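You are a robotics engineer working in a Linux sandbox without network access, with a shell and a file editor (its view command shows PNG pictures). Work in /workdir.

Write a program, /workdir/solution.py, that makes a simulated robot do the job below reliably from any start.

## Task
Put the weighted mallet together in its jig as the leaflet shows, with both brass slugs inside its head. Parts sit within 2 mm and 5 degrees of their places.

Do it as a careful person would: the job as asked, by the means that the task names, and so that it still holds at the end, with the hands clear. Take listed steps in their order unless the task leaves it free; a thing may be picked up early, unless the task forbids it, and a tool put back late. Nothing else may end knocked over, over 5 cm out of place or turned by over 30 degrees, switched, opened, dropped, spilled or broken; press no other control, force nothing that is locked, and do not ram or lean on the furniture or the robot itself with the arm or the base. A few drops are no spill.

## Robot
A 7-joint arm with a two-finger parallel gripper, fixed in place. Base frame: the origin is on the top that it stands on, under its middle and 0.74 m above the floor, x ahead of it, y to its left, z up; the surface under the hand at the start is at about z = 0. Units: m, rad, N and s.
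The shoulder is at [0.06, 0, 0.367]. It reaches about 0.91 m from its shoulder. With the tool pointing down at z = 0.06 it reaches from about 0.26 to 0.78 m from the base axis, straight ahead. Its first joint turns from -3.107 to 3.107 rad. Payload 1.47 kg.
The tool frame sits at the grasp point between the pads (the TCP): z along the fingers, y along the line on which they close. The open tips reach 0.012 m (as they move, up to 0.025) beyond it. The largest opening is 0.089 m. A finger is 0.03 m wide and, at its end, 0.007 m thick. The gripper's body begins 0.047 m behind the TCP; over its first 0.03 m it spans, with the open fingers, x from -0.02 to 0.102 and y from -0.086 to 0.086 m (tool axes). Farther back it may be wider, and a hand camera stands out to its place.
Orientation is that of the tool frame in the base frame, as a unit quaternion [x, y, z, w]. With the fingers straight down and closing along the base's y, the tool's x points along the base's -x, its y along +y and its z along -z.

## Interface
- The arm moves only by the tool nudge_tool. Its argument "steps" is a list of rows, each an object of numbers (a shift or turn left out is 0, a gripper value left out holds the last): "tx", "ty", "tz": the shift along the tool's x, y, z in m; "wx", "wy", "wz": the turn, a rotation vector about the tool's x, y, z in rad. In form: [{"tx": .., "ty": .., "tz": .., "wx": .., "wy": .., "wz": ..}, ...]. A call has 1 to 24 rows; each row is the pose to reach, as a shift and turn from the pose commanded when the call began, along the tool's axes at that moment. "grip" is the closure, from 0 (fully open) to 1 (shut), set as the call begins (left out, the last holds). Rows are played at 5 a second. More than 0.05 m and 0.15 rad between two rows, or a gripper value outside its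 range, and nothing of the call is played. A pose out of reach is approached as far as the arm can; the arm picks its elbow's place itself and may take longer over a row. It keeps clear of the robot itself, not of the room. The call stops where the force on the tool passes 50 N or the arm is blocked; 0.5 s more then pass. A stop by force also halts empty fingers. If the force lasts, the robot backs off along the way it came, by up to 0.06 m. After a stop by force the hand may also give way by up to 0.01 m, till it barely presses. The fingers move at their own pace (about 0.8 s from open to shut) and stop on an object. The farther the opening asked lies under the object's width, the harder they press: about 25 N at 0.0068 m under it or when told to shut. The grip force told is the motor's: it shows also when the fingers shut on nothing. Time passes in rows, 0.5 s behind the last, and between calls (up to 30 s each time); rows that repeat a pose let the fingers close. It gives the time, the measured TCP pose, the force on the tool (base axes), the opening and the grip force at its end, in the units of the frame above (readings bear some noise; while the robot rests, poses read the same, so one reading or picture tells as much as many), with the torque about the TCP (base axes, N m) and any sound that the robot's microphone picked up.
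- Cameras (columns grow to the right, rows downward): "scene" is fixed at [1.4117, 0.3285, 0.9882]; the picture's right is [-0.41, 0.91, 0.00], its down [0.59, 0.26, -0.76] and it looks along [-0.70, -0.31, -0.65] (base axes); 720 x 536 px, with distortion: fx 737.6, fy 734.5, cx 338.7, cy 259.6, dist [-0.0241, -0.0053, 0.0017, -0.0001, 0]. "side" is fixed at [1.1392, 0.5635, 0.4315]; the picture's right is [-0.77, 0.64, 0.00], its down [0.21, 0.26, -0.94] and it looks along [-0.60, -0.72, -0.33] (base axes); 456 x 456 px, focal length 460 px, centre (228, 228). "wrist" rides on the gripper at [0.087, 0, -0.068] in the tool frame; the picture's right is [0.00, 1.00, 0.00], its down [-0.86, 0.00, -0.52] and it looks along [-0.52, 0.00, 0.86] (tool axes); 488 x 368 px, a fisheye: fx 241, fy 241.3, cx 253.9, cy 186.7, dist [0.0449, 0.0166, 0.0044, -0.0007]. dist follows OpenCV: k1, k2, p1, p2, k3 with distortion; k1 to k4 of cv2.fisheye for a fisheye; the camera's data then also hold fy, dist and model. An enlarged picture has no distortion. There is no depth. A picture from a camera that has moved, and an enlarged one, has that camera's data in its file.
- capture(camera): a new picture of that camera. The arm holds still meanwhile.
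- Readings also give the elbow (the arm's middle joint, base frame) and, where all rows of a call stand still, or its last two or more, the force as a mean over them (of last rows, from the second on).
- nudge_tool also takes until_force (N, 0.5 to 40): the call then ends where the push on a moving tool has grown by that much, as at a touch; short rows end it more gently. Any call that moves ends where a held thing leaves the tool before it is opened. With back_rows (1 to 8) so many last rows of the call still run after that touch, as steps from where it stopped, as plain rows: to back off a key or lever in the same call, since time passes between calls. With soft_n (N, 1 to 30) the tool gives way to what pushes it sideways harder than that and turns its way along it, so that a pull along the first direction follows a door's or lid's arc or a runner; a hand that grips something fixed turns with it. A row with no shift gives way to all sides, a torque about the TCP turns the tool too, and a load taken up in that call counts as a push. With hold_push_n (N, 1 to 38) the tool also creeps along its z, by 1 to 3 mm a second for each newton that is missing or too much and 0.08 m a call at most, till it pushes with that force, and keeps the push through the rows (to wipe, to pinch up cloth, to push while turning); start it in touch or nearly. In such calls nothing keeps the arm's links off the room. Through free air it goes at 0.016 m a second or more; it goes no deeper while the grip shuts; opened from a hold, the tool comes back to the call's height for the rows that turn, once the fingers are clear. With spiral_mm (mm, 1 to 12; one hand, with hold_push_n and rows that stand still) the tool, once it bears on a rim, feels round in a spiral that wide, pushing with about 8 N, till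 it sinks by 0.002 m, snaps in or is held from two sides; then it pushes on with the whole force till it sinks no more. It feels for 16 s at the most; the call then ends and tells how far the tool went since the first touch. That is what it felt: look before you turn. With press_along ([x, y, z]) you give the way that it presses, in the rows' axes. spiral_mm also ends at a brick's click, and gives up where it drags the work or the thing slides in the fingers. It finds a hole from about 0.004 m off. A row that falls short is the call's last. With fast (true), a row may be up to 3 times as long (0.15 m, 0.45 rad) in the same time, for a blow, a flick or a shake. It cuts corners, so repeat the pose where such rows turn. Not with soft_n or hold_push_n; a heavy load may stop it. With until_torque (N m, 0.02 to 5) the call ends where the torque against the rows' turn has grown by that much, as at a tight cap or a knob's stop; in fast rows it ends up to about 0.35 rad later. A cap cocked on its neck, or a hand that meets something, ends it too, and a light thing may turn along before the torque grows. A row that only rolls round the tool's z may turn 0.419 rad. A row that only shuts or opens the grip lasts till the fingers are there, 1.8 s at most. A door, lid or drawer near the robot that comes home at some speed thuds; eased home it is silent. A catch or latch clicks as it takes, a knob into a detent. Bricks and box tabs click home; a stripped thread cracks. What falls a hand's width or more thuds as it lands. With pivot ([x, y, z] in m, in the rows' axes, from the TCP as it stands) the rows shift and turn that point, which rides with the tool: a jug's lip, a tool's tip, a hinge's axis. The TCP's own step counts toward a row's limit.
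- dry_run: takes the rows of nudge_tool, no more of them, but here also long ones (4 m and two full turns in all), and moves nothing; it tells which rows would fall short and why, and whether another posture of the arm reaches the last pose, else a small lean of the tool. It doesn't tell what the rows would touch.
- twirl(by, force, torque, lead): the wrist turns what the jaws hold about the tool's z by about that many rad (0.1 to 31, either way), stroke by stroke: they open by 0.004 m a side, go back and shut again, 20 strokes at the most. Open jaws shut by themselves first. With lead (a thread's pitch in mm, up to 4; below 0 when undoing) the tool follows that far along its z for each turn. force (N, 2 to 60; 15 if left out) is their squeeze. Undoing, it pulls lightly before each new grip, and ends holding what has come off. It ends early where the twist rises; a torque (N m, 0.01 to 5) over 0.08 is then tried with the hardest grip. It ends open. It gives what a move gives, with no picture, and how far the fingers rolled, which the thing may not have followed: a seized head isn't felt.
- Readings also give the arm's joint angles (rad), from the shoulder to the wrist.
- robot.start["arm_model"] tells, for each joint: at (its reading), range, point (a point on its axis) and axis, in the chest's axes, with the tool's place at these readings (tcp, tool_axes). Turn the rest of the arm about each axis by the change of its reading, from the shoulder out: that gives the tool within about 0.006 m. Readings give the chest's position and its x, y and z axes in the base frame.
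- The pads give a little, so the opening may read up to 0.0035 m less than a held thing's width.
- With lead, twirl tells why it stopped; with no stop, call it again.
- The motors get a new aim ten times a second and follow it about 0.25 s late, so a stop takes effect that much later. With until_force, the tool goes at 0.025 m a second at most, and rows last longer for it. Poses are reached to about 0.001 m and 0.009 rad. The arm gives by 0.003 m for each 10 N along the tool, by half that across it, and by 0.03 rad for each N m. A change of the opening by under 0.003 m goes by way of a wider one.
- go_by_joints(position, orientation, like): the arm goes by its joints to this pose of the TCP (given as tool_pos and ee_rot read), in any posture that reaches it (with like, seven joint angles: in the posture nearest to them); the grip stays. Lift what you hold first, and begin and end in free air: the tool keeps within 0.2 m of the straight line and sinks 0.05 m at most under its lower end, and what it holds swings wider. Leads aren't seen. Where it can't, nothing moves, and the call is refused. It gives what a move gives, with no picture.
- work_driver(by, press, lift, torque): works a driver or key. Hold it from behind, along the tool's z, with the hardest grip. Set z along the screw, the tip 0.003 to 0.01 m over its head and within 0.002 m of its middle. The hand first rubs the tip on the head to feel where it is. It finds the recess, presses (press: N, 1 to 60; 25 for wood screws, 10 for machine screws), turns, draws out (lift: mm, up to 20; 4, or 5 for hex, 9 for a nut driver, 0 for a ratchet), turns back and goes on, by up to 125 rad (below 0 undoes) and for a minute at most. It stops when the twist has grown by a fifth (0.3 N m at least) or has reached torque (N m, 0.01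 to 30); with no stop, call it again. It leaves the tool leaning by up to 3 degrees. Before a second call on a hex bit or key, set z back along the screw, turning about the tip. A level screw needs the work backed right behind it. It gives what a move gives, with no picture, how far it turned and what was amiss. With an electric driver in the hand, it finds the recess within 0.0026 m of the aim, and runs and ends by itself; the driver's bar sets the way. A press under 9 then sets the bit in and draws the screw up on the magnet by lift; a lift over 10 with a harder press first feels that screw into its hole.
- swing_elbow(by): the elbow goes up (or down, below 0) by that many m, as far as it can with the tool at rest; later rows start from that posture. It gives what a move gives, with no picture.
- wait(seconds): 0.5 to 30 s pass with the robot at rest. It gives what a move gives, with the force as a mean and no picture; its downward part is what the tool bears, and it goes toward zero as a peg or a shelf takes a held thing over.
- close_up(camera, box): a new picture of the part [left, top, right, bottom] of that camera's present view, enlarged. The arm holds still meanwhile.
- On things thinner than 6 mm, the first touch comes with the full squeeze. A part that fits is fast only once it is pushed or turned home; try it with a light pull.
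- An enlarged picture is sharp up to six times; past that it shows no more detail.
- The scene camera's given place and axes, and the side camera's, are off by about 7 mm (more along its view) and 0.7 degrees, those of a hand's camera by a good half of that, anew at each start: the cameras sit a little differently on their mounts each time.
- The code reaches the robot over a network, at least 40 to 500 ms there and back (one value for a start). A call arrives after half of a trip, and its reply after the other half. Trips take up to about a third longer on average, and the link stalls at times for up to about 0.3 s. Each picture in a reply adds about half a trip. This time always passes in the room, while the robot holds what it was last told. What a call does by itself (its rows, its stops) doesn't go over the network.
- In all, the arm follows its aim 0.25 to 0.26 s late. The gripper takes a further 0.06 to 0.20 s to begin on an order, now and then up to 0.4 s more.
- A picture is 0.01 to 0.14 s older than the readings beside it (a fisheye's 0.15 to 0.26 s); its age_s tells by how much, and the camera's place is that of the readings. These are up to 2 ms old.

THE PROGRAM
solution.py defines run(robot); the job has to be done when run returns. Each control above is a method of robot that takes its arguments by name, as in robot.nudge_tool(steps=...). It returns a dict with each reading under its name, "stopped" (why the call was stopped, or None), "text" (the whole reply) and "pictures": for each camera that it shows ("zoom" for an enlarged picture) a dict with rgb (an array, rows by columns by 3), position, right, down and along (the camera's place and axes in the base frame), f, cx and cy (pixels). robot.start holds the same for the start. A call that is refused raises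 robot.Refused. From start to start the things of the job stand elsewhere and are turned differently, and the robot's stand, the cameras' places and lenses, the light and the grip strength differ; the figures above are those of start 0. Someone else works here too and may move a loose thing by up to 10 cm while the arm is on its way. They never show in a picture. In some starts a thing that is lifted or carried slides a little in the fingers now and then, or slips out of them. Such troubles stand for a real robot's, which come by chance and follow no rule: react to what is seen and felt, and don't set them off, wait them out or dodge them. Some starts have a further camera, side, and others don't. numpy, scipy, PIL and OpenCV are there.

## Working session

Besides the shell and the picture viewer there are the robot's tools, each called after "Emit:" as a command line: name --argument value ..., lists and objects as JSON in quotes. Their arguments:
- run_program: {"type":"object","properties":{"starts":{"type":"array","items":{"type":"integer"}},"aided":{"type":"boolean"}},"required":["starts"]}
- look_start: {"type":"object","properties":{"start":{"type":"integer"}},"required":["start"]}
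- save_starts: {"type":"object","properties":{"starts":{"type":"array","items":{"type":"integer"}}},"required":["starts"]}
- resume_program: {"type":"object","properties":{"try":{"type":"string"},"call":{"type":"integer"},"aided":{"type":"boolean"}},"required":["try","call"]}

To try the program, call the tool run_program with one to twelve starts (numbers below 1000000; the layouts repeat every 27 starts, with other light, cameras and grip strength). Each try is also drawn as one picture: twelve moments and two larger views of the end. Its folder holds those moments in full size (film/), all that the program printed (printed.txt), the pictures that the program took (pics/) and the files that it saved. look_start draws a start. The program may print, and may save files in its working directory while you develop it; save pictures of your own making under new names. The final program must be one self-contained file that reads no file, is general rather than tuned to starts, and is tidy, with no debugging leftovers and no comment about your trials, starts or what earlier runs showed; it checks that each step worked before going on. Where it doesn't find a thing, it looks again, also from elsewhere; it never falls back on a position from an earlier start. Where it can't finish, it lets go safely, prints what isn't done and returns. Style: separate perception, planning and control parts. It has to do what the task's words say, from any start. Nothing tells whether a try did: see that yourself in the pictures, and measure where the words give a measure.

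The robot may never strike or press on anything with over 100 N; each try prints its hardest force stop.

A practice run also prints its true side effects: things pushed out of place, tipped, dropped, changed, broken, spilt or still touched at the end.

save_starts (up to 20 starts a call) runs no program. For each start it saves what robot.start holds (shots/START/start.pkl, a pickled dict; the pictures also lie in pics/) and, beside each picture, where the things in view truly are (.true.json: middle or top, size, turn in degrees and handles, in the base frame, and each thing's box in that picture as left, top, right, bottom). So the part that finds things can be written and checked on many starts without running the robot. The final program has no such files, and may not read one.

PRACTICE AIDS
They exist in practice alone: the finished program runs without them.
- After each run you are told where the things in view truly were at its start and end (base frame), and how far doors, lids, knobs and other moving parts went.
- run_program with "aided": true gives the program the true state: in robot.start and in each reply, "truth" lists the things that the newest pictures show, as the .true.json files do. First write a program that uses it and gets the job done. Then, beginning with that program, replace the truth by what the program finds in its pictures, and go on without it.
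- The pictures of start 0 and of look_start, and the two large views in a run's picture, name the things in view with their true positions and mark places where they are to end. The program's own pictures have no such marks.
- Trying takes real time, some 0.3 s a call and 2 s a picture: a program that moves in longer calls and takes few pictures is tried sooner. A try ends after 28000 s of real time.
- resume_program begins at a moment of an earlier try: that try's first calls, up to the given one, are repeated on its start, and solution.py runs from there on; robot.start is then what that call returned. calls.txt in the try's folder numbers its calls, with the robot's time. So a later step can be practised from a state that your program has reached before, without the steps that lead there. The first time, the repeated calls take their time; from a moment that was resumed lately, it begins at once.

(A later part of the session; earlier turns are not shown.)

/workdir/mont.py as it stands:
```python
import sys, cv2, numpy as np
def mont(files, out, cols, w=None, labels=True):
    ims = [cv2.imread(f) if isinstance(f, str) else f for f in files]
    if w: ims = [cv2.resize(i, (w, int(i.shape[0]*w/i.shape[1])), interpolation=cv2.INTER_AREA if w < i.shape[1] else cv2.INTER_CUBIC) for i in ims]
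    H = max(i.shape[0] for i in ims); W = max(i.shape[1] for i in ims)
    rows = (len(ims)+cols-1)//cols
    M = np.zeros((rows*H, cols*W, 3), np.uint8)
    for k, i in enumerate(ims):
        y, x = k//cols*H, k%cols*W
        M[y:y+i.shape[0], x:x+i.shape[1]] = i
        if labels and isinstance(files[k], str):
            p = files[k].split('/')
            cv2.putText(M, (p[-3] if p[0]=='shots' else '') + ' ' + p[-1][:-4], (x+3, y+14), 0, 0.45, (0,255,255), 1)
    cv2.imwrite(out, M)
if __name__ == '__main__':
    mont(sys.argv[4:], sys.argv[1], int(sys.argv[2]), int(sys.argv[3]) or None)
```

```bash
cd /workdir && cat src/c_vision.py src/d_finding.py
```

```text
# =============================================================================
# Perception: pictures, and fitting the outline of a model to them
# =============================================================================

# Colours as log(R/G) and log(B/G), taken relative to the green of the bench.
COLOURS = {'bench': (0.0, 0.0), 'grey': (0.10, 0.06), 'maple': (0.21, -0.18), 'brass': (0.25, -0.52),
           'walnut': (0.35, -0.11), 'red': (0.68, -0.16), 'blue': (-0.33, 0.36)}


def chroma(rgb):
    log = np.log(np.asarray(rgb, np.float32) + 4)
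    return np.stack([log[..., 0] - log[..., 1], log[..., 2] - log[..., 1]], -1)


def tint_distance(tint, colour):
    """How far the tints are from a colour; one that is only deeper than the colour counts as near."""
    own = np.array(COLOURS[colour], np.float32)
    if colour in ('red', 'blue', 'brass'):
        tint = tint / np.maximum(tint @ own / (own @ own), 1)[..., None]
    return np.hypot(tint[..., 0] - own[0], tint[..., 1] - own[1])


def likeness(tint, colour):
    """From 0 to 1: how much nearer these tints are to one colour than to the others."""
    own = tint_distance(tint, colour)
    other = np.minimum.reduce([tint_distance(tint, name) for name in COLOURS if name != colour])
    return np.clip(0.5 + (other - own) / (other + own + 1e-6), 0, 1)


class View:
    """A picture with its camera."""

    def __init__(self, picture, correction=np.eye(4), blinds=(), doubt=0.025):
        self.doubt = doubt      # how far off a place on the bench may be seen
        self.rgb = np.asarray(picture['rgb'], np.float32)
        self.height, self.width = self.rgb.shape[:2]
        axes = np.column_stack([picture['right'], picture['down'], picture['along']])
        self.given_pose = pose_of(picture['position'], Rotation.from_matrix(axes).as_matrix())
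        self.pose = correction @ self.given_pose
        self.focal = np.array([picture['f'], picture.get('fy', picture['f'])], float)
        self.centre = np.array([picture['cx'], picture['cy']], float)
        self.model, self.dist = picture.get('model'), np.array(picture.get('dist', ()), float)
        self.blinds = list(blinds)
        self.smooth = cv2.GaussianBlur(self.rgb, (0, 0), 0.7)
        self.camera, self.is_enlarged, self.tint = None, False, None
        self._masks = {}

    @property
    def eye(self):
        return self.pose[:3, 3]

    def bench_tint(self):
        """The tint of the bench: the commonest one near that of the greenest pixels."""
        tint = chroma(self.smooth[::3, ::3]).reshape(-1, 2)
        tint = tint[(self.smooth[::3, ::3, 1].ravel() > 45) & (np.abs(tint).max(1) < 0.3)]
        green = -(2 * tint[:, 0] + tint[:, 1])
        middle = np.median(tint[green >= np.percentile(green, 85)], 0)
        for _ in range(6):
            middle = np.median(tint[np.linalg.norm(tint - middle, axis=1) < 0.06], 0)
        return middle

    def balance(self, bench_tint):
        self.tint = chroma(self.smooth) - bench_tint

    def mask(self, colour):
        """For each pixel, from 0 to 1, how much it looks like the colour."""
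        if colour not in self._masks:
            light = self.smooth.mean(2)
            if colour == 'paper':
                bench = np.median(light[self.mask('bench') > 0.7])
                mask = (tint_distance(self.tint, 'grey') < 0.11) * np.clip(2.5 * (light / bench - 1.15), 0, 1)
            elif colour == 'yellowish':
                mask = np.minimum(self.mask('brass') + self.mask('maple'), 1)
            else:
                mask = likeness(self.tint, colour) * (light > 14)
            self._masks[colour] = mask.astype(np.float32)
        return self._masks[colour]

    def pixels(self, local):
        """Pixels of points that are given in the camera's frame."""
        if self.model == 'fisheye':
            radius = np.maximum(np.hypot(local[:, 0], local[:, 1]), 1e-9)
            angle = np.arctan2(radius, local[:, 2])
            bent = angle * np.polyval(np.r_[self.dist[::-1], 1], np.minimum(angle, 1.5) ** 2)
            plane = local[:, :2] * (bent / radius)[:, None]
        else:
            plane = local[:, :2] / np.maximum(local[:, 2:], 1e-4)
            if len(self.dist):
                k1, k2, p1, p2, k3 = self.dist
                x, y = plane.T
                r2 = np.minimum(x * x + y * y, 1.5)
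                radial = 1 + r2 * (k1 + r2 * (k2 + r2 * k3))
                plane = np.column_stack([x * radial + 2 * p1 * x * y + p2 * (r2 + 2 * x * x),
                                         y * radial + p1 * (r2 + 2 * y * y) + 2 * p2 * x * y])
        return plane * self.focal + self.centre

    def project(self, points):
        return self.pixels(moved(inverse(self.pose), np.atleast_2d(points)))

    def rays(self, pixels):
        plane = ((np.atleast_2d(pixels) - self.centre) / self.focal).reshape(-1, 1, 2).astype(float)
        if self.model == 'fisheye':
            plane = cv2.fisheye.undistortPoints(plane, np.eye(3), self.dist)
        elif len(self.dist):
            plane = cv2.undistortPoints(plane, np.eye(3), self.dist)
        return unit(np.c_[plane.reshape(-1, 2), np.ones(len(plane))]) @ self.pose[:3, :3].T

    def on_level(self, pixels, height):
        """Where the pixels' rays meet a level plane."""
        rays = self.rays(pixels)
        return self.eye + rays * ((height - self.eye[2]) / np.minimum(rays[:, 2], -1e-3))[:, None]

    def shows(self, points, blinds=(), border=2, bare=False):
        """Which points are in the picture and, unless bare, behind neither the robot nor the blinds."""
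        points = np.atleast_2d(points)
        u, v = self.project(points).T
        seen = (u > border) & (v > border) & (u < self.width - 1 - border) & (v < self.height - 1 - border)
        seen &= unit(points - self.eye) @ self.pose[:3, 2] > 0.45
        if seen.any() and not bare:
            seen[seen] = ~hidden(self.eye, points[seen], self.blinds + list(blinds))
        return seen

    @staticmethod
    def sample(image, pixels):
        """The image's values at a two-dimensional array of pixels."""
        pixels = pixels.astype(np.float32)
        return cv2.remap(image, pixels[..., 0], pixels[..., 1], cv2.INTER_LINEAR, borderMode=cv2.BORDER_REPLICATE)

    def looks(self, points, colour):
        """From 0 to 1, how much the picture has the colour at each point."""
        u, v = np.round(self.project(points)).astype(int).T
        return self.mask(colour)[np.clip(v, 0, self.height - 1), np.clip(u, 0, self.width - 1)]

    def silhouette(self, pieces):
        """The pixels that convex pieces cover, each given by its corners."""
        image = np.zeros((self.height, self.width), np.uint8)
        for corners in pieces:
            hull = cv2.convexHull(np.clip(self.project(corners), -3000, 3000).astype(np.float32))
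            cv2.fillConvexPoly(image, np.round(hull * 8).astype(np.int32), 1, shift=3)
        return image > 0


@dataclass
class Outline:
    """Points on the edges of a model that a view should show."""
    points: np.ndarray      # in the model's frame
    pixels: np.ndarray
    normals: np.ndarray     # in the picture, pointing off the material
    is_rim: np.ndarray
    links: np.ndarray       # the two corners that each point lies between, and how far along


def _walk(ring, pixels, spacing):
    """Even steps round a closed ring of corners: rows of (corner, next corner, share of the way)."""
    following = np.roll(ring, -1)
    lengths = np.minimum(np.linalg.norm(pixels[following] - pixels[ring], axis=1), 2000)
    ends = np.cumsum(lengths)
    count = max(int(ends[-1] / spacing), 12)
    along = (np.arange(count) + 0.5) * ends[-1] / count
    edge = np.minimum(np.searchsorted(ends, along), len(ring) - 1)
    return np.column_stack([ring[edge], following[edge], 1 - (ends[edge] - along) / np.maximum(lengths[edge], 1e-9)])


def _depth_inside(polygon, points):
    """How deep points lie in a convex polygon that runs counterclockwise."""
    edges = unit(np.roll(polygon, -1, 0) - polygon)
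    offset = points[:, None] - polygon
    return (edges[:, 0] * offset[..., 1] - edges[:, 1] * offset[..., 0]).min(1)


def outline_of(shape, pose, view, blinds=(), spacing=6.0):
    to_camera = inverse(view.pose) @ pose
    corners = moved(to_camera, shape.corners)
    flat = corners[:, :2] / np.maximum(corners[:, 2:], 0.004) * view.focal[0]
    rings = [piece[cv2.convexHull(flat[piece].astype(np.float32), returnPoints=False).ravel()]
             for piece in shape.pieces]
    eye = inverse(to_camera)[:3, 3]
    rims = [rim for rim, side in shape.rims if unit(eye - shape.corners[rim].mean(0))[2] * side > 0.25]
    walks = [_walk(ring, flat, spacing) for ring in rings] + [_walk(rim, flat, spacing * 0.6) for rim in rims]
    owner = np.concatenate([np.full(len(walk), k) for k, walk in enumerate(walks)])
    links = np.vstack(walks)
    first, second = links[:, 0].astype(int), links[:, 1].astype(int)
    depth = np.maximum(corners[:, 2], 0.004)
    links[:, 2] = links[:, 2] * depth[first] / (links[:, 2] * depth[first] + (1 - links[:, 2]) * depth[second])
    way = shape.corners[second] - shape.corners[first]
    points = shape.corners[first] + way * links[:, 2:]
    local = moved(to_camera, points)
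    pixels = view.pixels(local)
    tangents = unit(view.pixels(moved(to_camera, points + 1e-4 * unit(way))) - pixels)
    normals = np.column_stack([tangents[:, 1], -tangents[:, 0]])
    is_rim = owner >= len(rings)
    keep = view.shows(moved(pose, points), blinds, border=4)
    beside = local[:, :2] / np.maximum(local[:, 2:], 0.004) * view.focal[0] + 1.5 * normals
    for k, ring in enumerate(rings):
        if len(rings) > 1 and len(ring) > 2:
            keep &= (owner == k) | is_rim | (_depth_inside(flat[ring], beside) < -1)
    return Outline(points[keep], pixels[keep], normals[keep], is_rim[keep], links[keep])


def find_edges(view, outline, colour, reach):
    """How far along its normal each outline point's edge lies, and whether there is one."""
    side = 3
    offsets = np.arange(-reach - side - 1, reach + side + 1.5)
    pixels = outline.pixels[:, None] + offsets[:, None] * outline.normals[:, None]
    rgb = view.sample(view.smooth, pixels)
    tint = view.sample(view.tint, pixels)
    own, away = np.sqrt(likeness(tint, colour)), tint_distance(tint, colour)
    slope = np.linalg.norm(np.gradient(rgb, axis=1), axis=2)
    light = rgb.sum(2) + 20
    inner, outer, middle = slice(0, -2 * side), slice(2 * side, None), slice(side, -side)
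    darker = 2.5 * (1 - light[:, outer] / light[:, inner])
    unlike = 1.6 * (away[:, outer] - away[:, inner]) / (away[:, outer] + away[:, inner] + 0.08)
    change = own[:, inner] * np.clip(np.where(outline.is_rim[:, None], darker, unlike), 0, 1)
    slope, offsets = slope[:, middle], offsets[middle]
    score = change * np.sqrt(slope) * np.exp(-0.5 * (offsets / (reach + 1)) ** 2)
    rows = np.arange(len(score))
    best = np.clip(score.argmax(1), 1, len(offsets) - 2)
    found = change[rows, best] > 0.3
    best = np.clip(best - 1 + slope[rows[:, None], best[:, None] + [-1, 0, 1]].argmax(1), 1, len(offsets) - 2)
    before, at, after = slope[rows[:, None], best[:, None] + [-1, 0, 1]].T
    fine = np.clip(0.5 * (before - after) / np.minimum(before - 2 * at + after, -1e-6), -0.5, 0.5)
    return offsets[best] + fine, found


@dataclass
class Fit:
    pose: np.ndarray
    support: float = 0.0        # the share of the outline at which the picture has a matching edge
    count: int = 0              # the number of outline points that were in view
    information: np.ndarray = field(default_factory=lambda: np.zeros((6, 6)))


def fit_outline(shape, guess, views, spread, axes=np.eye(3), blinds=(), reach=0.006):
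    """The pose at which the shape's outline lies on the edges in the views.

    spread tells how far the pose may be from the guess, as shifts along and turns about the
    given axes; reach is how far from the guessed outline the first search for edges goes.
    """
    both = np.kron(np.eye(2), axes)
    prior = both @ np.diag(1 / np.square(spread)) @ both.T
    fit = Fit(guess)
    for share in (1, 1, 0.6, 0.4, 0.25, 0.12, 0, 0):
        rows, misses, scales, sizes, count = [], [], [], [], 0
        for view in views:
            outline = outline_of(shape, fit.pose, view, blinds)
            count += len(outline.points)
            if not len(outline.points):
                continue
            per_metre = view.focal[0] / np.linalg.norm(fit.pose[:3, 3] - view.eye)
            window = int(np.clip(share * reach * per_metre, 2, 70))
            offsets, found = find_edges(view, outline, shape.colour, window)
            points = moved(fit.pose, outline.points[found])
            pull = np.column_stack([((view.project(points + 1e-5 * axis) - outline.pixels[found])
                                     * outline.normals[found]).sum(1) / 1e-5 for axis in np.eye(3)])
            rows.append(np.c_[pull, np.cross(points - fit.pose[:3, 3], pull)])
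            misses.append(offsets[found])
            scales.append(np.full(found.sum(), max(0.3 * window, 0.8)))
            sizes.append(np.full(found.sum(), 0.6 * np.sqrt(max(found.sum() / 25, 1))))
        if sum(map(len, misses)) < 6:
            return Fit(guess, 0.0, count)
        rows, misses, scales, sizes = np.vstack(rows), *map(np.concatenate, (misses, scales, sizes))
        step, weights = np.zeros(6), 1 / (1 + (misses / scales / 3) ** 2)
        for _ in range(5):
            weighted = rows.T * weights / sizes ** 2
            step = np.linalg.solve(weighted @ rows + prior, weighted @ misses - prior @ twist_to(guess, fit.pose))
            weights = 1 / (1 + ((misses - rows @ step) / scales) ** 2) ** 1.5
        support = np.sum(np.abs(misses - rows @ step) < 1.5) / count
        fit = Fit(nudged(fit.pose, step), support, count, weighted @ rows)
    return fit
# =============================================================================
# Perception: finding the things
# =============================================================================

ON_LEVEL = np.array([1, 1, 1e-3, 1e-3, 1e-3, 1])     # frees a resting thing to slide and to turn only


def search_level(views, marks, cell, yaws, around, radius):
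    """The flat pose at which marked points best show their colours.

    marks are rows of (points on one level, colour, weight); a weight below 0 asks for another colour.
    """
    size = max(np.linalg.norm(points[:, :2], axis=1).max() for points, _, _ in marks)
    half = int(size / cell) + 2
    steps = np.arange(-int(radius / cell) - half, int(radius / cell) + half + 1) * cell
    xs, ys = np.meshgrid(around[0] + steps, around[1] + steps)
    evidence = []
    for points, colour, _ in marks:
        places = np.column_stack([xs.ravel(), ys.ravel(), np.full(xs.size, points[0, 2])])
        votes, voters = np.zeros(xs.size), np.full(xs.size, 0.2)
        for view in views:
            seen = np.flatnonzero(view.shows(places, bare=True))
            seen = seen[view.shows(places[seen])]
            if len(seen):
                votes[seen] += 2 * view.looks(places[seen], colour) - 1
                voters[seen] += 1
        evidence.append((votes / voters).reshape(xs.shape).astype(np.float32))
    too_far = np.hypot(xs - around[0], ys - around[1]) > radius
    best = (-np.inf, None)
    for yaw in yaws:
        score = np.zeros(xs.shape, np.float32)
        for (points, _, weight), layer in zip(marks, evidence):
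            kernel = np.zeros((2 * half + 1, 2 * half + 1), np.float32)
            u, v = np.round(moved(flat_pose(0, 0, 0, yaw), points)[:, :2] / cell).astype(int).T + half
            np.add.at(kernel, (v, u), weight / len(points))
            score += cv2.filter2D(layer, -1, kernel)
        score[too_far] = -np.inf
        top = np.unravel_index(score.argmax(), score.shape)
        if score[top] > best[0]:
            best = (score[top], flat_pose(xs[top], ys[top], 0, yaw))
    return best[1]


def frame_points(x0, x1, y0, y1, level, step):
    """Points along the four sides of a rectangle."""
    xs, ys = (np.linspace(a, b, int((b - a) / step) + 2) for a, b in ((x0, x1), (y0, y1)))
    return np.vstack([grid(xs, (y0, y1), [level]), grid((x0, x1), ys, [level])])


def find_jig(view):
    """The jig's pose and a score, from the pattern of its blue stops on the grey plate."""
    count, _, sizes, centres = cv2.connectedComponentsWithStats((view.mask('blue') > 0.6).astype(np.uint8))
    largest = [k for k in np.argsort(-sizes[:, 4]) if k and sizes[k, 4] > 12][:25]
    if len(largest) < 2:
        return None, 0.0
    blobs = view.on_level(centres[largest], 0.018)[:, :2]
    pattern = np.vstack([grid((-0.029, 0.029), (-0.0625, 0.0625)), [(0.237, 0)]])
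    blue = np.array([box.pose[:3, 3] + Z * box.half[2] for box in STOPS.boxes + STOPS.boxes[-1:] * 3])
    grey = grid(np.linspace(0.06, 0.2, 5), (-0.06, 0, 0.06), [JIG_TOP])
    bench = frame_points(-0.08, 0.29, -0.11, 0.11, 0, 0.05)
    best = (None, 0.0)
    for a, b in itertools.permutations(blobs, 2):
        for p, q in itertools.combinations(pattern, 2):
            if abs(np.linalg.norm(b - a) - np.linalg.norm(q - p)) < 0.015:
                pose = flat_pose(0, 0, 0, np.arctan2(*(b - a)[::-1]) - np.arctan2(*(q - p)[::-1]))
                pose[:2, 3] = (a + b) / 2 - pose[:2, :2] @ (p + q) / 2
                score = np.prod([np.mean(view.looks(moved(pose, points), colour) * view.shows(moved(pose, points)))
                                 for points, colour in ((blue, 'blue'), (grey, 'grey'), (bench, 'bench'))])
                if score > best[1] and np.linalg.norm(pose[:2, 3] - SHOULDER[:2]) < FARTHEST:
                    best = (pose, score)
    if best[0] is None:
        return best
    fit = fit_outline(STOPS, best[0], [view], 0.02 * ON_LEVEL * (1, 1, 1, 1, 1, 5), reach=0.008)
    return fit.pose, best[1] * fit.support


def find_leaflet(views, jig):
    """The fit of the leaflet: a white board that leans back, with bench before it."""
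    marks = []
    for up in (0.01, 0.1, 0.2, 0.29):
        marks.append((moved(BOARD_POSE, grid(np.linspace(-0.195, 0.195, 14), [up], [0])), 'paper', 1))
        marks.append((moved(BOARD_POSE, grid((-0.235, 0.235), [up], [0])), 'paper', -0.5))
    marks.append((moved(BOARD_POSE, grid(np.linspace(-0.19, 0.19, 14), [0.335], [0])), 'paper', -1))
    marks.append((grid(np.linspace(-0.19, 0.19, 14), [-0.12], [0]), 'bench', 2))
    fit = Fit(search_level(views, marks, 0.0125, np.arange(0, 360, 5) * DEG, jig[:3, 3], 0.6))
    for reach in (0.025, 0.012):
        fit = fit_outline(LEAFLET, fit.pose, views, 0.02 * ON_LEVEL * (1, 1, 1, 1, 1, 4), reach=reach)
    return fit


def find_wall(views, leaflet):
    """The foot of the wooden wall behind the leaflet, as a pose with y into the wall; or None."""
    along = np.linspace(-0.9, 0.9, 37)
    marks = np.vstack([grid(along, [-0.03], [0]), grid(along, [0], (0.02, 0.07))])
    poses = np.array([leaflet @ flat_pose(0, back, 0, yaw * DEG)
                      for back in np.arange(0.09, 0.33, 0.012) for yaw in np.arange(-24, 25, 1.5)])
    points = (marks @ poses[:, :3, :3].swapaxes(1, 2) + poses[:, None, :3, 3]).reshape(-1, 3)
    total = np.zeros(len(poses))
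    for view in views:
        seen = view.shows(points, LEAFLET.boxes_at(leaflet))
        bench, wood = ((view.looks(points, colour) * seen).reshape(len(poses), -1) for colour in ('bench', 'maple'))
        total += (bench[:, :len(along)] * wood[:, len(along):].reshape(len(poses), len(along), 2).min(2)).sum(1)
    return poses[total.argmax()] if total.max() > 3 else None


@dataclass
class Blob:
    """A patch of one colour in a view."""
    mask: np.ndarray
    place: np.ndarray       # on the bench
    area: float             # across the line of sight


def colour_in(view, shape):
    """The colour that a shape has in a view; small as it is in a wide one, brass pales."""
    return 'yellowish' if shape is SLUG and not view.is_enlarged else shape.colour


def blobs_in(view, shape, world, but=()):
    """The patches that have about the shape's colour and size and belong to nothing known."""
    mask = cv2.morphologyEx((view.mask(colour_in(view, shape)) > 0.55).astype(np.uint8), cv2.MORPH_OPEN, np.ones((3, 3), np.uint8))
    known = [thing for thing in world.things(but) if thing.shape.colour in (shape.colour, 'maple')]
    mask[view.silhouette([box.grown(thing.doubt + 0.001).corners() for thing in known for box in thing.boxes()
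                          if view.shows(box.pose[:3, 3], border=-150, bare=True)[0]])] = 0
    _, labels, sizes, centres = cv2.connectedComponentsWithStats(mask, connectivity=4)
    faces, found = np.prod(shape.size) / shape.size, []
    for k in np.flatnonzero(sizes[1:, 4] > 10) + 1:
        place = view.on_level(centres[k], shape.size.min() / 2)[0]
        area = sizes[k, 4] * (np.linalg.norm(place - view.eye) / view.focal[0]) ** 2
        if (0.25 * faces.min() < area < 1.8 * np.linalg.norm(faces) and world.is_workplace(place)
                and view.shows(place, world.backdrop())[0]):
            found.append(Blob(ndimage.binary_fill_holes(labels == k), place, area))
    return found


def overlap(view, shape, pose, blob, blinds=None):
    """Shared area over joint area of a blob and a shape's silhouette, leaving out what is hidden."""
    drawn = view.silhouette([moved(pose, shape.corners[piece]) for piece in shape.pieces])
    extra = np.argwhere(drawn & ~blob.mask)[:, ::-1]
    missed = len(extra)
    if missed and blinds is not None:
        some = extra[::max(missed // 200, 1)]
        missed *= 0.3 + 0.7 * np.mean(view.shows(view.on_level(some, pose[2, 3]), blinds, border=-1))
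    return np.count_nonzero(drawn & blob.mask) / (np.count_nonzero(blob.mask) + missed)


def match_blob(view, shape, blob, world, but=()):
    """The resting pose of the shape that suits a blob best, and a score from 0 to 1."""
    pixels = np.argwhere(blob.mask)[:, ::-1]
    blinds, options = world.blinds(but), []
    for number, rest in enumerate(shape.rests):
        level = world.floor_under(blob.place) - shape.lowest(pose_of(rotation=rest))
        points = view.on_level(pixels[::max(len(pixels) // 400, 1)], level)[:, :2].astype(np.float32)
        middle, _, angle = cv2.minAreaRect(points)
        yaws = angle + np.arange(0, 360 if shape is HANDLE else 180, 90 if shape.size.max() > 0.1 else 15)
        poses = [flat_pose(*middle, level, yaw * DEG) @ pose_of(rotation=rest)
                 for yaw in ([0] if shape.is_round and not number else yaws)]
        poses.sort(key=lambda pose: -overlap(view, shape, pose, blob))
        if shape is CORE:
            poses[1] = nudged(poses[0], np.r_[0, 0, 0, Z * np.pi / 2])
        for pose in poses[:2 if shape in (CORE, HANDLE) else 1]:
            if overlap(view, shape, pose, blob, blinds) > 0.35:
                fit = fit_resting(shape, pose, [view], 0.008, blinds)
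                score = 0.75 * overlap(view, shape, fit.pose, blob, blinds) + 0.25 * fit.support
                options.append((fit.pose, score - 0.03 * (number > 0)))
    return max(options, key=lambda option: option[1], default=(None, 0.0))


def fit_resting(shape, guess, views, reach, blinds):
    """Fits a thing that rests on its support."""
    spin = 1e-3 if shape.is_round and abs(guess[2, 2]) > 0.7 else 15
    return fit_outline(shape, guess, views, 0.02 * ON_LEVEL * (1, 1, 1, 1, 1, spin), blinds=blinds, reach=reach)


def stands_free(view, place, radius, world):
    """Whether there is bench or jig round a place, as there is round a part of this job."""
    ring = circle(radius + 0.03, 0) + np.r_[place[:2], 0]
    ring = ring[view.shows(ring, world.blinds())]
    on_jig = np.array([world.floor_under(point) > 0 for point in ring])
    return len(ring) > 4 and np.mean((view.looks(ring, 'bench') > 0.5) | on_jig) > 0.55


def spot_rack(view, world):
    """A rough pose of the rack, a grey bar under something like a dowel; or None."""
    top = grid(np.linspace(-0.078, 0.078, 9), (-0.015, 0.015), [0.011])
    around = frame_points(-0.105, 0.105, -0.044, 0.044, 0, 0.035)
    frames = np.array([flat_pose(0, 0, 0.011, yaw) @ pose_of(-slot[:3, 3] * X)
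                       for yaw in np.arange(0, 360, 6) * DEG for slot in RACK_SLOTS[:2]])
    offsets = np.vstack([top, around]) @ frames[:, :3, :3].swapaxes(1, 2) + frames[:, None, :3, 3]
    best, highest = None, 0.4
    for blob in blobs_in(view, DOWEL, world):
        foot = view.on_level(np.argwhere(blob.mask)[:, ::-1].mean(0), 0.042)[0] * (1, 1, 0)
        points = (offsets + foot).reshape(-1, 3)
        seen = view.shows(points, world.backdrop() + world.fixtures()).reshape(len(frames), -1)
        grey, wood, bench = (view.looks(points, colour).reshape(seen.shape) for colour in ('grey', 'maple', 'bench'))
        values = np.c_[np.maximum(grey, 0.7 * wood)[:, :len(top)], bench[:, len(top):]]
        values = np.where(seen, values, 0.55)
        scores = values[:, :len(top)].mean(1) ** 2 * values[:, len(top):].mean(1)
        if scores.max() > highest:
            best, highest = shifted(frames[scores.argmax()], foot), scores.max()
    return best


def presence(view, shape, pose, blinds):
    """The share of a thing's visible part that has its colour, and the share of it that is visible."""
    points = moved(pose, shape.inside)
    seen = view.shows(points, blinds)
    return (np.mean(view.looks(points[seen], colour_in(view, shape)) > 0.4) if seen.any() else 0.0), seen.mean()


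def solve_mount(sightings, jig):
    """The error of the hand camera's mount and the jig's pose, from fits of the jig in several views.

    A sighting holds the camera's given pose, the pose that was taken for it, and the fit.
    """
    seen, weights = [], []
    for _, taken, fit in sightings:
        swing = np.block([[np.eye(3), np.cross(np.eye(3), taken[:3, 3] - fit.pose[:3, 3])], [np.zeros((3, 3)), np.eye(3)]])
        noise = swing @ np.diag([3e-4] * 3 + [1e-3] * 3) ** 2 @ swing.T
        covariance = np.linalg.inv(fit.information + np.eye(6)) + noise
        seen.append(inverse(taken) @ fit.pose)
        weights.append(np.linalg.cholesky(np.linalg.inv(covariance)).T)

    def poses(values):
        return nudged(np.eye(4), values[:6]), nudged(jig, np.r_[values[6:8], -jig[2, 3], 0, 0, values[8]])

    def misses(values):
        mount, place = poses(values)
        return np.concatenate([weight @ twist_to(place, given @ mount @ local)
                               for (given, _, _), local, weight in zip(sightings, seen, weights)]
                              + [values[:6] / ([0.005] * 3 + [0.008] * 3)])

    solution = least_squares(misses, np.zeros(9), x_scale=1e-3, loss='soft_l1', f_scale=2)
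    spread = np.sqrt(np.diag(np.linalg.inv(solution.jac.T @ solution.jac)))
    return *poses(solution.x), np.linalg.norm(spread[6:8])


def fit_held(shape, guess, axes, views, spread, blinds):
    """Fits a part that lies between the pads; axes are the tool's."""
    spreads = np.array([spread, 0.0008, spread, 0.01, 30 * spread, 0.01])
    return fit_outline(shape, guess, views, spreads, axes, blinds, reach=0.002 + 1.5 * spread)


def fit_seated(shape, pose, views, world):
    """The pose of a part that should be at this one in the jig, or None if it isn't near it."""
    blinds = world.blinds()
    if shape is SLUG:
        top = moved(pose, np.vstack([circle(radius, 0.0115, 12) for radius in (0.002, 0.005)]))
        above = moved(pose, circle(0.0075, 0.017))
        above = above[np.linalg.norm(views[0].on_level(views[0].project(above), top[0, 2])[:, :2] - pose[:2, 3], axis=1) > 0.0105]
        is_in = np.mean(views[0].looks(top, 'brass') > 0.4) > 0.6
        return pose if is_in and np.mean(np.r_[views[0].looks(above, 'brass') > 0.5, 0]) < 0.3 else None
    spread = [0.0005, 0.0005, 0.01, 0.02, 0.02, 1e-4] if shape is DOWEL else [0.002, 0.002, 0.005, 0.04, 0.04, 0.03]
    fit = fit_outline(shape, pose, views, np.array(spread), blinds=blinds, reach=0.004)
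    return fit.pose if fit.count > 15 and fit.support > 0.4 else None
```

```bash
cd /workdir && cat src/e_eyes.py debug.py dev.py
```

```text
# =============================================================================
# Perception: using the cameras and keeping the world up to date
# =============================================================================

class Eyes:
    """Takes pictures and enters what they show into the world. It never moves the arm."""

    def __init__(self, robot, arm, kinematics, world):
        self.robot, self.arm, self.kinematics, self.world = robot, arm, kinematics, world
        self.mount, self.mount_doubt = np.eye(4), 0.012
        self.sightings = []
        self.tints = {}
        self.first = {camera: self._view(camera, picture) for camera, picture in robot.start['pictures'].items()}
        self.overviews = list(self.first.values())

    # ---- pictures

    def _view(self, camera, picture, is_enlarged=False):
        """A view from a picture. A camera's first few wide pictures tell its colour cast."""
        given = self.arm.pose @ CAMERA_MOUNT
        _, centres, radii = self.kinematics.link_balls(self.arm.joints)
        blinds = STAND + [Box(pose_of(centre), np.zeros(3), 0.85 * radius) for centre, radius in zip(centres[0], radii)]
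        blinds += [box.at(self.arm.pose) for box in hand_blinds(self.arm.opening)]
        if camera == 'wrist':
            view = View(picture, given @ self.mount @ inverse(given), blinds, self.mount_doubt)
        else:
            view = View(picture, np.eye(4), [box.grown(0.01) for box in blinds], 0.025)
        if not is_enlarged and len(self.tints.setdefault(camera, [])) < 5:
            self.tints[camera].append(view.bench_tint())
        view.camera, view.is_enlarged = camera, is_enlarged
        view.balance(np.median(self.tints[camera], 0))
        return view

    def wide(self, camera='wrist'):
        return self._view(camera, self.robot.capture(camera=camera)['pictures'][camera])

    def corrected(self, view):
        """A wide view of the hand's camera, set right by what is now known of its mount."""
        view.pose, view.doubt = view.given_pose @ self.mount, self.mount_doubt
        return view

    def close(self, points, camera='wrist', margin=0.008):
        """An enlarged view of these points, or None if they are outside the camera's picture."""
        lens = copy.copy(self.first[camera])
        if camera == 'wrist':
            lens.pose = self.arm.pose @ CAMERA_MOUNT @ self.mount
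        size = np.array([lens.width, lens.height])
        pixels = lens.project(points)
        low, high = np.clip(pixels.min(0), 0, size), np.clip(pixels.max(0), 0, size)
        if np.any(high - low < 1):
            return None
        half = np.max(high - low) / 2 + margin * lens.focal[0] / np.linalg.norm(points.mean(0) - lens.eye)
        half = np.minimum(max(half, 36), size / 2)
        middle = np.clip((low + high) / 2, half, size - half)
        box = [int(value) for value in np.r_[middle - half, middle + half]]
        return self._view(camera, self.robot.close_up(camera=camera, box=box)['pictures']['zoom'], is_enlarged=True)

    # ---- the jig and its surroundings

    def spot_jig(self, views):
        pose, score = max((find_jig(view) for view in views), key=lambda found: found[1])
        if score > 0.3:
            self.world.jig = pose
        return score > 0.3

    def spot_backdrop(self, views):
        """Enters wall and leaflet; tells whether the leaflet's outline was plain to see."""
        near = [view for view in views if view.doubt < 0.01]
        fit = find_leaflet(near if len(near) > 2 else views, self.world.jig)
        is_plain = fit.count > 60 and fit.support > 0.4
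        if is_plain or self.world.leaflet is None:
            self.world.leaflet = fit.pose
            self.world.wall = find_wall(views, fit.pose) if is_plain else None
        return is_plain

    def sight_jig(self, wide):
        """Measures the jig from the present pose, and from all such views the hand camera's mount."""
        guess = self.world.jig
        if not self.sightings:
            found, score = find_jig(wide)
            guess = found if score > 0.3 else guess
        corners = moved(guess, STOPS.corners)
        views = [wide] + list(filter(None, [self.close(corners[:-8], margin=0.02)]))
        blinds = self.world.backdrop() + [box for thing in self.world.things() for box in thing.boxes()]
        guess = fit_resting(STOPS, guess, views, 0.004 + self.mount_doubt, blinds).pose
        fit = fit_outline(STOPS, guess, views, [0.02] * 3 + [0.05] * 3, blinds=blinds, reach=0.004)
        if fit.count < 80 or fit.support < 0.5:
            return False
        self.sightings.append((wide.given_pose, wide.pose, fit))
        self.mount, self.world.jig, doubt = solve_mount(self.sightings, self.world.jig)
        self.mount_doubt = min(2.5 * doubt, 0.012)
        return True

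    def is_bench(self, points):
        """Whether the overviews showed bench at all these points."""
        votes = sum((2 * view.looks(points, 'bench') - 1) * view.shows(points, self.world.backdrop())
                    for view in self.overviews)
        return bool(np.all(votes > 0))

    # ---- the loose things

    def scan(self, view):
        """Checks the known things against a wide view, and enters those that it newly shows."""
        world = self.world
        for thing in filter(None, [world.rack] + world.loose):
            if view.camera == 'wrist' and not self._is_still_there(thing, view):
                world.forget(thing)
        if world.missing(DOWEL):
            self._enter_dowels(view)
        for shape in (CHEEK, CORE, HANDLE, SLUG, DOWEL):
            if world.missing(shape) and (shape is not DOWEL or world.rack or world.built):
                self._enter_parts(shape, view)

    def _is_still_there(self, thing, view):
        """Whether the view leaves a thing standing, if not quite where it was; it is moved if it shows it better."""
        distance = np.linalg.norm(thing.position - view.eye)
        blinds, doubt = self.world.blinds(but=[thing]), view.doubt + 0.006 * distance
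        share, seen = presence(view, thing.shape, thing.pose, blinds)
        if thing.shape.size.min() * view.focal[0] / distance < 9 or seen < 0.4:
            return True
        if share > 0.8 and (doubt > thing.doubt or len(self.world.companions(thing)) > 1):
            return True
        fit = fit_resting(thing.shape, thing.pose, [view], 0.005 + thing.doubt + view.doubt, blinds)
        if presence(view, thing.shape, fit.pose, blinds)[0] < 0.6:
            return False
        if fit.support > 0.5 and thing is not self.world.rack:
            thing.pose, thing.doubt = fit.pose, doubt
        return True

    def _enter_dowels(self, view):
        """Finds the rack if need be, and the dowels that stand in it."""
        world = self.world
        pose = world.rack.pose if world.rack else spot_rack(view, world)
        if pose is None or not view.shows(pose[:3, 3], world.backdrop())[0]:
            return
        rack = world.rack or Thing(RACK, pose, 0.01)
        slots = [slot for slot in RACK_SLOTS if not any(gap(pose @ slot, thing.pose)[0] < 0.02 for thing in world.loose)]
        if world.rack and not any(presence(view, DOWEL, pose @ slot, rack.boxes())[0] > 0.3 for slot in slots):
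            return
        close = self.close(moved(pose, np.vstack([RACK.corners, RACK.corners + Z * 0.04])), view.camera, 0.02)
        if close is None:
            return
        dowels = [box for slot in RACK_SLOTS for box in DOWEL.boxes_at(pose @ slot)]
        fit = fit_resting(RACK, pose, [close], 0.012, world.blinds(but=[rack]) + dowels)
        if fit.count < 20 or fit.support < 0.35:
            return
        rack.pose, rack.doubt = fit.pose, view.doubt + 0.006 * np.linalg.norm(rack.position - view.eye)
        for slot in slots:
            blinds = world.blinds(but=[rack]) + rack.boxes()
            fit = fit_resting(DOWEL, rack.pose @ slot, [close], 0.006, blinds)
            share, seen = presence(close, DOWEL, fit.pose, blinds)
            if share > 0.7 and seen > 0.4 and gap(fit.pose, rack.pose @ slot)[0] < 0.008 and world.missing(DOWEL):
                world.rack = rack
                world.loose.append(Thing(DOWEL, fit.pose, rack.doubt))

    def _enter_parts(self, shape, view):
        world, radius = self.world, shape.size.max() / 2
        blobs = [blob for blob in blobs_in(view, shape, world) if stands_free(view, blob.place, radius, world)]
        for blob in sorted(blobs, key=lambda blob: np.linalg.norm(blob.place - view.eye))[:6]:
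            if not world.missing(shape):
                break
            if np.count_nonzero(blob.mask) > 400 and match_blob(view, shape, blob, world)[1] < 0.45:
                continue
            outline = np.argwhere(blob.mask & ~ndimage.binary_erosion(blob.mask))[:, ::-1]
            close = self.close(view.on_level(outline, blob.place[2]), view.camera, 0.015)
            pose, score = self._best_match(shape, close, blob.place)
            if score > 0.72:
                world.loose.append(Thing(shape, pose, view.doubt + 0.004 * np.linalg.norm(blob.place - view.eye)))

    def _best_match(self, shape, view, place, but=()):
        blobs = [] if view is None else blobs_in(view, shape, self.world, but)
        return max((match_blob(view, shape, blob, self.world, but) for blob in blobs
                    if np.linalg.norm((blob.place - place)[:2]) < 0.015 + shape.size.max() / 3),
                   key=lambda match: match[1], default=(None, 0.0))

    def measure(self, thing, wide):
        """Takes a loose part's exact pose from close by; tells whether that worked."""
        shape, blinds = thing.shape, self.world.blinds(but=[thing])
        close = self.close(moved(thing.pose, shape.corners), margin=0.012)
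        if close is None:
            return False
        views = [close, wide] if shape.size.max() > 0.1 else [close]
        fit = fit_resting(shape, thing.pose, views, 0.004 + thing.doubt, blinds)
        if fit.support < 0.7 and not self.world.is_racked(thing):
            pose, score = self._best_match(shape, views[-1], thing.position, but=[thing])
            if score > 0.6:
                fit = max(fit, fit_resting(shape, pose, views, 0.004, blinds), key=lambda option: option.support)
        if fit.count < 20 or fit.support < 0.5 or presence(close, shape, fit.pose, blinds)[0] < 0.7:
            return False
        by = fit.pose[:3, 3] - thing.position
        for other in self.world.companions(thing):
            other.pose, other.doubt = shifted(other.pose, by), min(other.doubt, 0.002)
        thing.pose, thing.doubt = fit.pose, self.mount_doubt
        return True

    # ---- parts in the hand and in the jig

    def held(self, shape, in_hand, spread):
        """The pose in the tool's frame of the part that is held about so, or None if it isn't to be made out.

        The pads leave it free only to slide between them, by about spread, and to turn about their axis.
        """
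        tool = self.arm.pose
        guess = tool @ in_hand
        close = self.close(moved(guess, shape.corners), margin=0.004 + spread)
        if close is None:
            return None
        views = [close, self.wide()] if shape.size.max() > 0.1 else [close]
        fit = fit_held(shape, guess, tool[:3, :3], views, spread, self.world.blinds())
        return inverse(tool) @ fit.pose if fit.count > 20 and fit.support > 0.45 else None

    def seated(self, shape, pose):
        """The pose of a part that was put down at this one in the jig, or None if it isn't there."""
        close = self.close(moved(pose, shape.corners), margin=0.012)
        if close is None:
            return None
        views = [close, self.wide()] if shape is HANDLE else [close]
        return fit_seated(shape, pose, views, self.world)


# ---- development only
import time as _time, pickle as _pickle, traceback as _tb
np.set_printoptions(precision=1, suppress=True, linewidth=200)
_S = dict(t=0.0, truth=[], n=0, log=[], pics=0)


class _Spy:
    def __init__(self, robot):
        self._r = robot; self.start = robot.start; self.Refused = robot.Refused; self._see(robot.start)
    def _see(self, r):
        _S['t'] = r.get('time', _S['t']); _S['truth'] = r.get('truth') or _S['truth']
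    def __getattr__(self, name):
        def call(**kw):
            _S['n'] += 1
            try: r = getattr(self._r, name)(**kw)
            except self.Refused as e:
                P('REFUSED', name, e, [np.round(v, 3).tolist() for v in kw.values()] if name == 'go_by_joints' else '', 'from', _S['job'].arm.pose[:3,3].round(3).tolist(), _S['job'].arm.joints.round(3).tolist()); raise
            self._see(r)
            if r.get('stopped'): P('   stop', name, r['stopped'], 'F', r.get('ft_force'))
            if 'would fall short' in r: P('   dry', r['would fall short'][:150])
            for k in r:
                if 'sound' in k or 'hear' in k or 'microphone' in k: P('   SOUND', k, r[k])
            return r
        return call


def P(*a):
    with open('dbg.txt', 'a') as f: _print(f"[{_S['n']} {_S['t']:.0f}s]", *a, file=f)


_print = print
def print(*a):
    P('!!', *a); _print(*a)


def _err(shape, pose):
    c = [np.array(t['centre']) for t in _S['truth'] if t['name'].split()[-1] == shape.name]
    return min(((pose[:3, 3] - p) * 1e3 for p in c), key=np.linalg.norm) if c else None


def _wrap(owner, name, after):
    old = owner[name] if isinstance(owner, dict) else getattr(owner, name)
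    def new(*a, **k):
        t = _time.process_time(); r = old(*a, **k); _S['cpu'] = _time.process_time() - t
        after(r, *a, **k); return r
    if isinstance(owner, dict): owner[name] = new
    else: setattr(owner, name, new)


def _lastfit(r, shape, guess, views, *a, **k):
    _S['fit'] = r; _S['fitargs'] = (shape.name, guess, views)
def _fs(): return 'sup %.2f n %d' % (_S['fit'].support, _S['fit'].count)
def _keep(tag):
    n, guess, views = _S['fitargs']
    _S['log'].append(dict(tag=tag, n=_S['n'], shape=n, guess=guess, pose=_S['fit'].pose, views=[(v.given_pose, v.pose, [(b.pose, b.half, b.rounding) for b in v.blinds], v.focal) for v in views],
                          tint=np.median(_S['job'].eyes.tints['wrist'], 0), tool=_S['job'].arm.pose, truth=_S['truth'],
                          world=[(b.pose, b.half, b.rounding) for b in _S['job'].world.blinds()]))
def _scan(r, eyes, view):
    now = {id(t): t for t in eyes.world.things() if t not in eyes.world.built}; old = _S.get('known', {})
    new = [f'+{t.shape.name}{t.position[:2].round(3).tolist()}{"" if abs(t.pose[2,2])>.9 else "LYING"} e{_err(t.shape, t.pose)}' for k, t in now.items() if k not in old]
    new += [f'-{t.shape.name}' for k, t in old.items() if k not in now and k != _S.get('taken')]
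    _S['known'] = now
    if new: P('scan', view.camera, 'cpu %.1f' % _S['cpu'], ' '.join(new))
def _take(r, job, thing, pick):
    if r: _S['taken'] = id(thing)
    P('take', thing.shape.name, r, 'tilt %.0f' % (np.arccos(min(-pick.path[2][2, 2], 1)) / DEG), 'w %.1f' % (job.arm.opening * 1e3), 'cost %.1f' % pick.cost)
def _held(r, eyes, shape, in_hand, *a, **k):
    _keep('held'); P('  held', _fs(), None if r is None else (twist_to(in_hand, r) * 1e3, 'e', _err(shape, eyes.arm.pose @ r)))
def _seated(r, eyes, shape, pose):
    _keep('seated'); P('  seated', shape.name, _fs(), None if r is None else (twist_to(pose, r) * 1e3, 'e', _err(shape, r)))
def _measure(r, eyes, thing, wide):
    _keep('measure'); P('  measure', r, _fs(), 'e', _err(thing.shape, thing.pose))
def _backdrop(r, eyes, views):
    w = eyes.world; l = inverse(w.jig) @ w.leaflet; a = inverse(w.jig) @ w.wall if w.wall is not None else np.eye(4)
    P('backdrop', r, _fs(), 'leaflet', (l[:2, 3] * 1e3), round(yaw_of(l) / DEG), 'e', _err(LEAFLET, w.leaflet @ pose_of((0, 0, .133))), 'wall', round(np.linalg.norm(a[:2, 3]), 3), round(yaw_of(a) / DEG), 'cpu %.1f' % _S['cpu'])
_wrap(globals(), 'fit_outline', _lastfit)
_wrap(Eyes, 'scan', _scan); _wrap(Job, 'take', _take); _wrap(Eyes, 'held', _held); _wrap(Eyes, 'seated', _seated); _wrap(Eyes, 'measure', _measure); _wrap(Eyes, 'spot_backdrop', _backdrop)
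_wrap(Eyes, 'sight_jig', lambda r, e, v: P('sight', r, _fs(), twist_to(np.eye(4), e.mount) * 1e3, 'jig', e.world.jig[:2, 3] * 1e3, '%.2f' % (yaw_of(e.world.jig) / DEG), 'doubt %.1f' % (e.mount_doubt * 1e3)))
_wrap(Job, '__init__', lambda r, job, robot: _S.update(job=job))
_wrap(Job, 'let_go', lambda r, job, place: None)
_old_open = Arm.set_opening
def _open(arm, opening):
    job = _S['job']
    if job.load and opening > 0:
        P('  release at', (inverse(job.world.jig) @ arm.pose @ job.load.pose)[:3, 3] * 1e3, 'F', arm.force, 'w %.1f' % (arm.opening * 1e3))
    _old_open(arm, opening)
Arm.set_opening = _open
_run = run
def run(robot):
    t = _time.time()
    try: _run(_Spy(robot))
    except Exception: P('CRASH', _tb.format_exc()[-1500:])
    _pickle.dump(_S['log'], open('log.pkl', 'wb'))
    P('end real %.0f cpu %.0f' % (_time.time() - t, _time.process_time()))
import glob, json, pickle, sys, time
SRC = ''.join(open(f).read() + '\n\n' for f in sorted(glob.glob('/workdir/src/*.py')))
exec(compile(SRC, '/workdir/all_src.py', 'exec')); open('/workdir/all_src.py', 'w').write(SRC)
from geo import loadpic, load
from mont import mont
np.set_printoptions(precision=4, suppress=True, linewidth=200)
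def draw(view, shape, pose, blinds=(), im=None, scale=1, reach=3):
    if im is None: im = cv2.resize(view.rgb[:,:,::-1].astype(np.uint8), None, fx=scale, fy=scale, interpolation=cv2.INTER_CUBIC)
    o = outline_of(shape, pose, view, blinds)
    if not len(o.points): return im
    off, found = find_edges(view, o, shape.colour, reach)
    for p, d, f in zip(o.pixels, off, found):
        cv2.circle(im, tuple(int(round(c)) for c in ((p+0.5)*scale-0.5)*4), 4, (0,255,0) if f and abs(d) < 1.5 else (0,0,255), -1, cv2.LINE_AA, 2)
    return im
```

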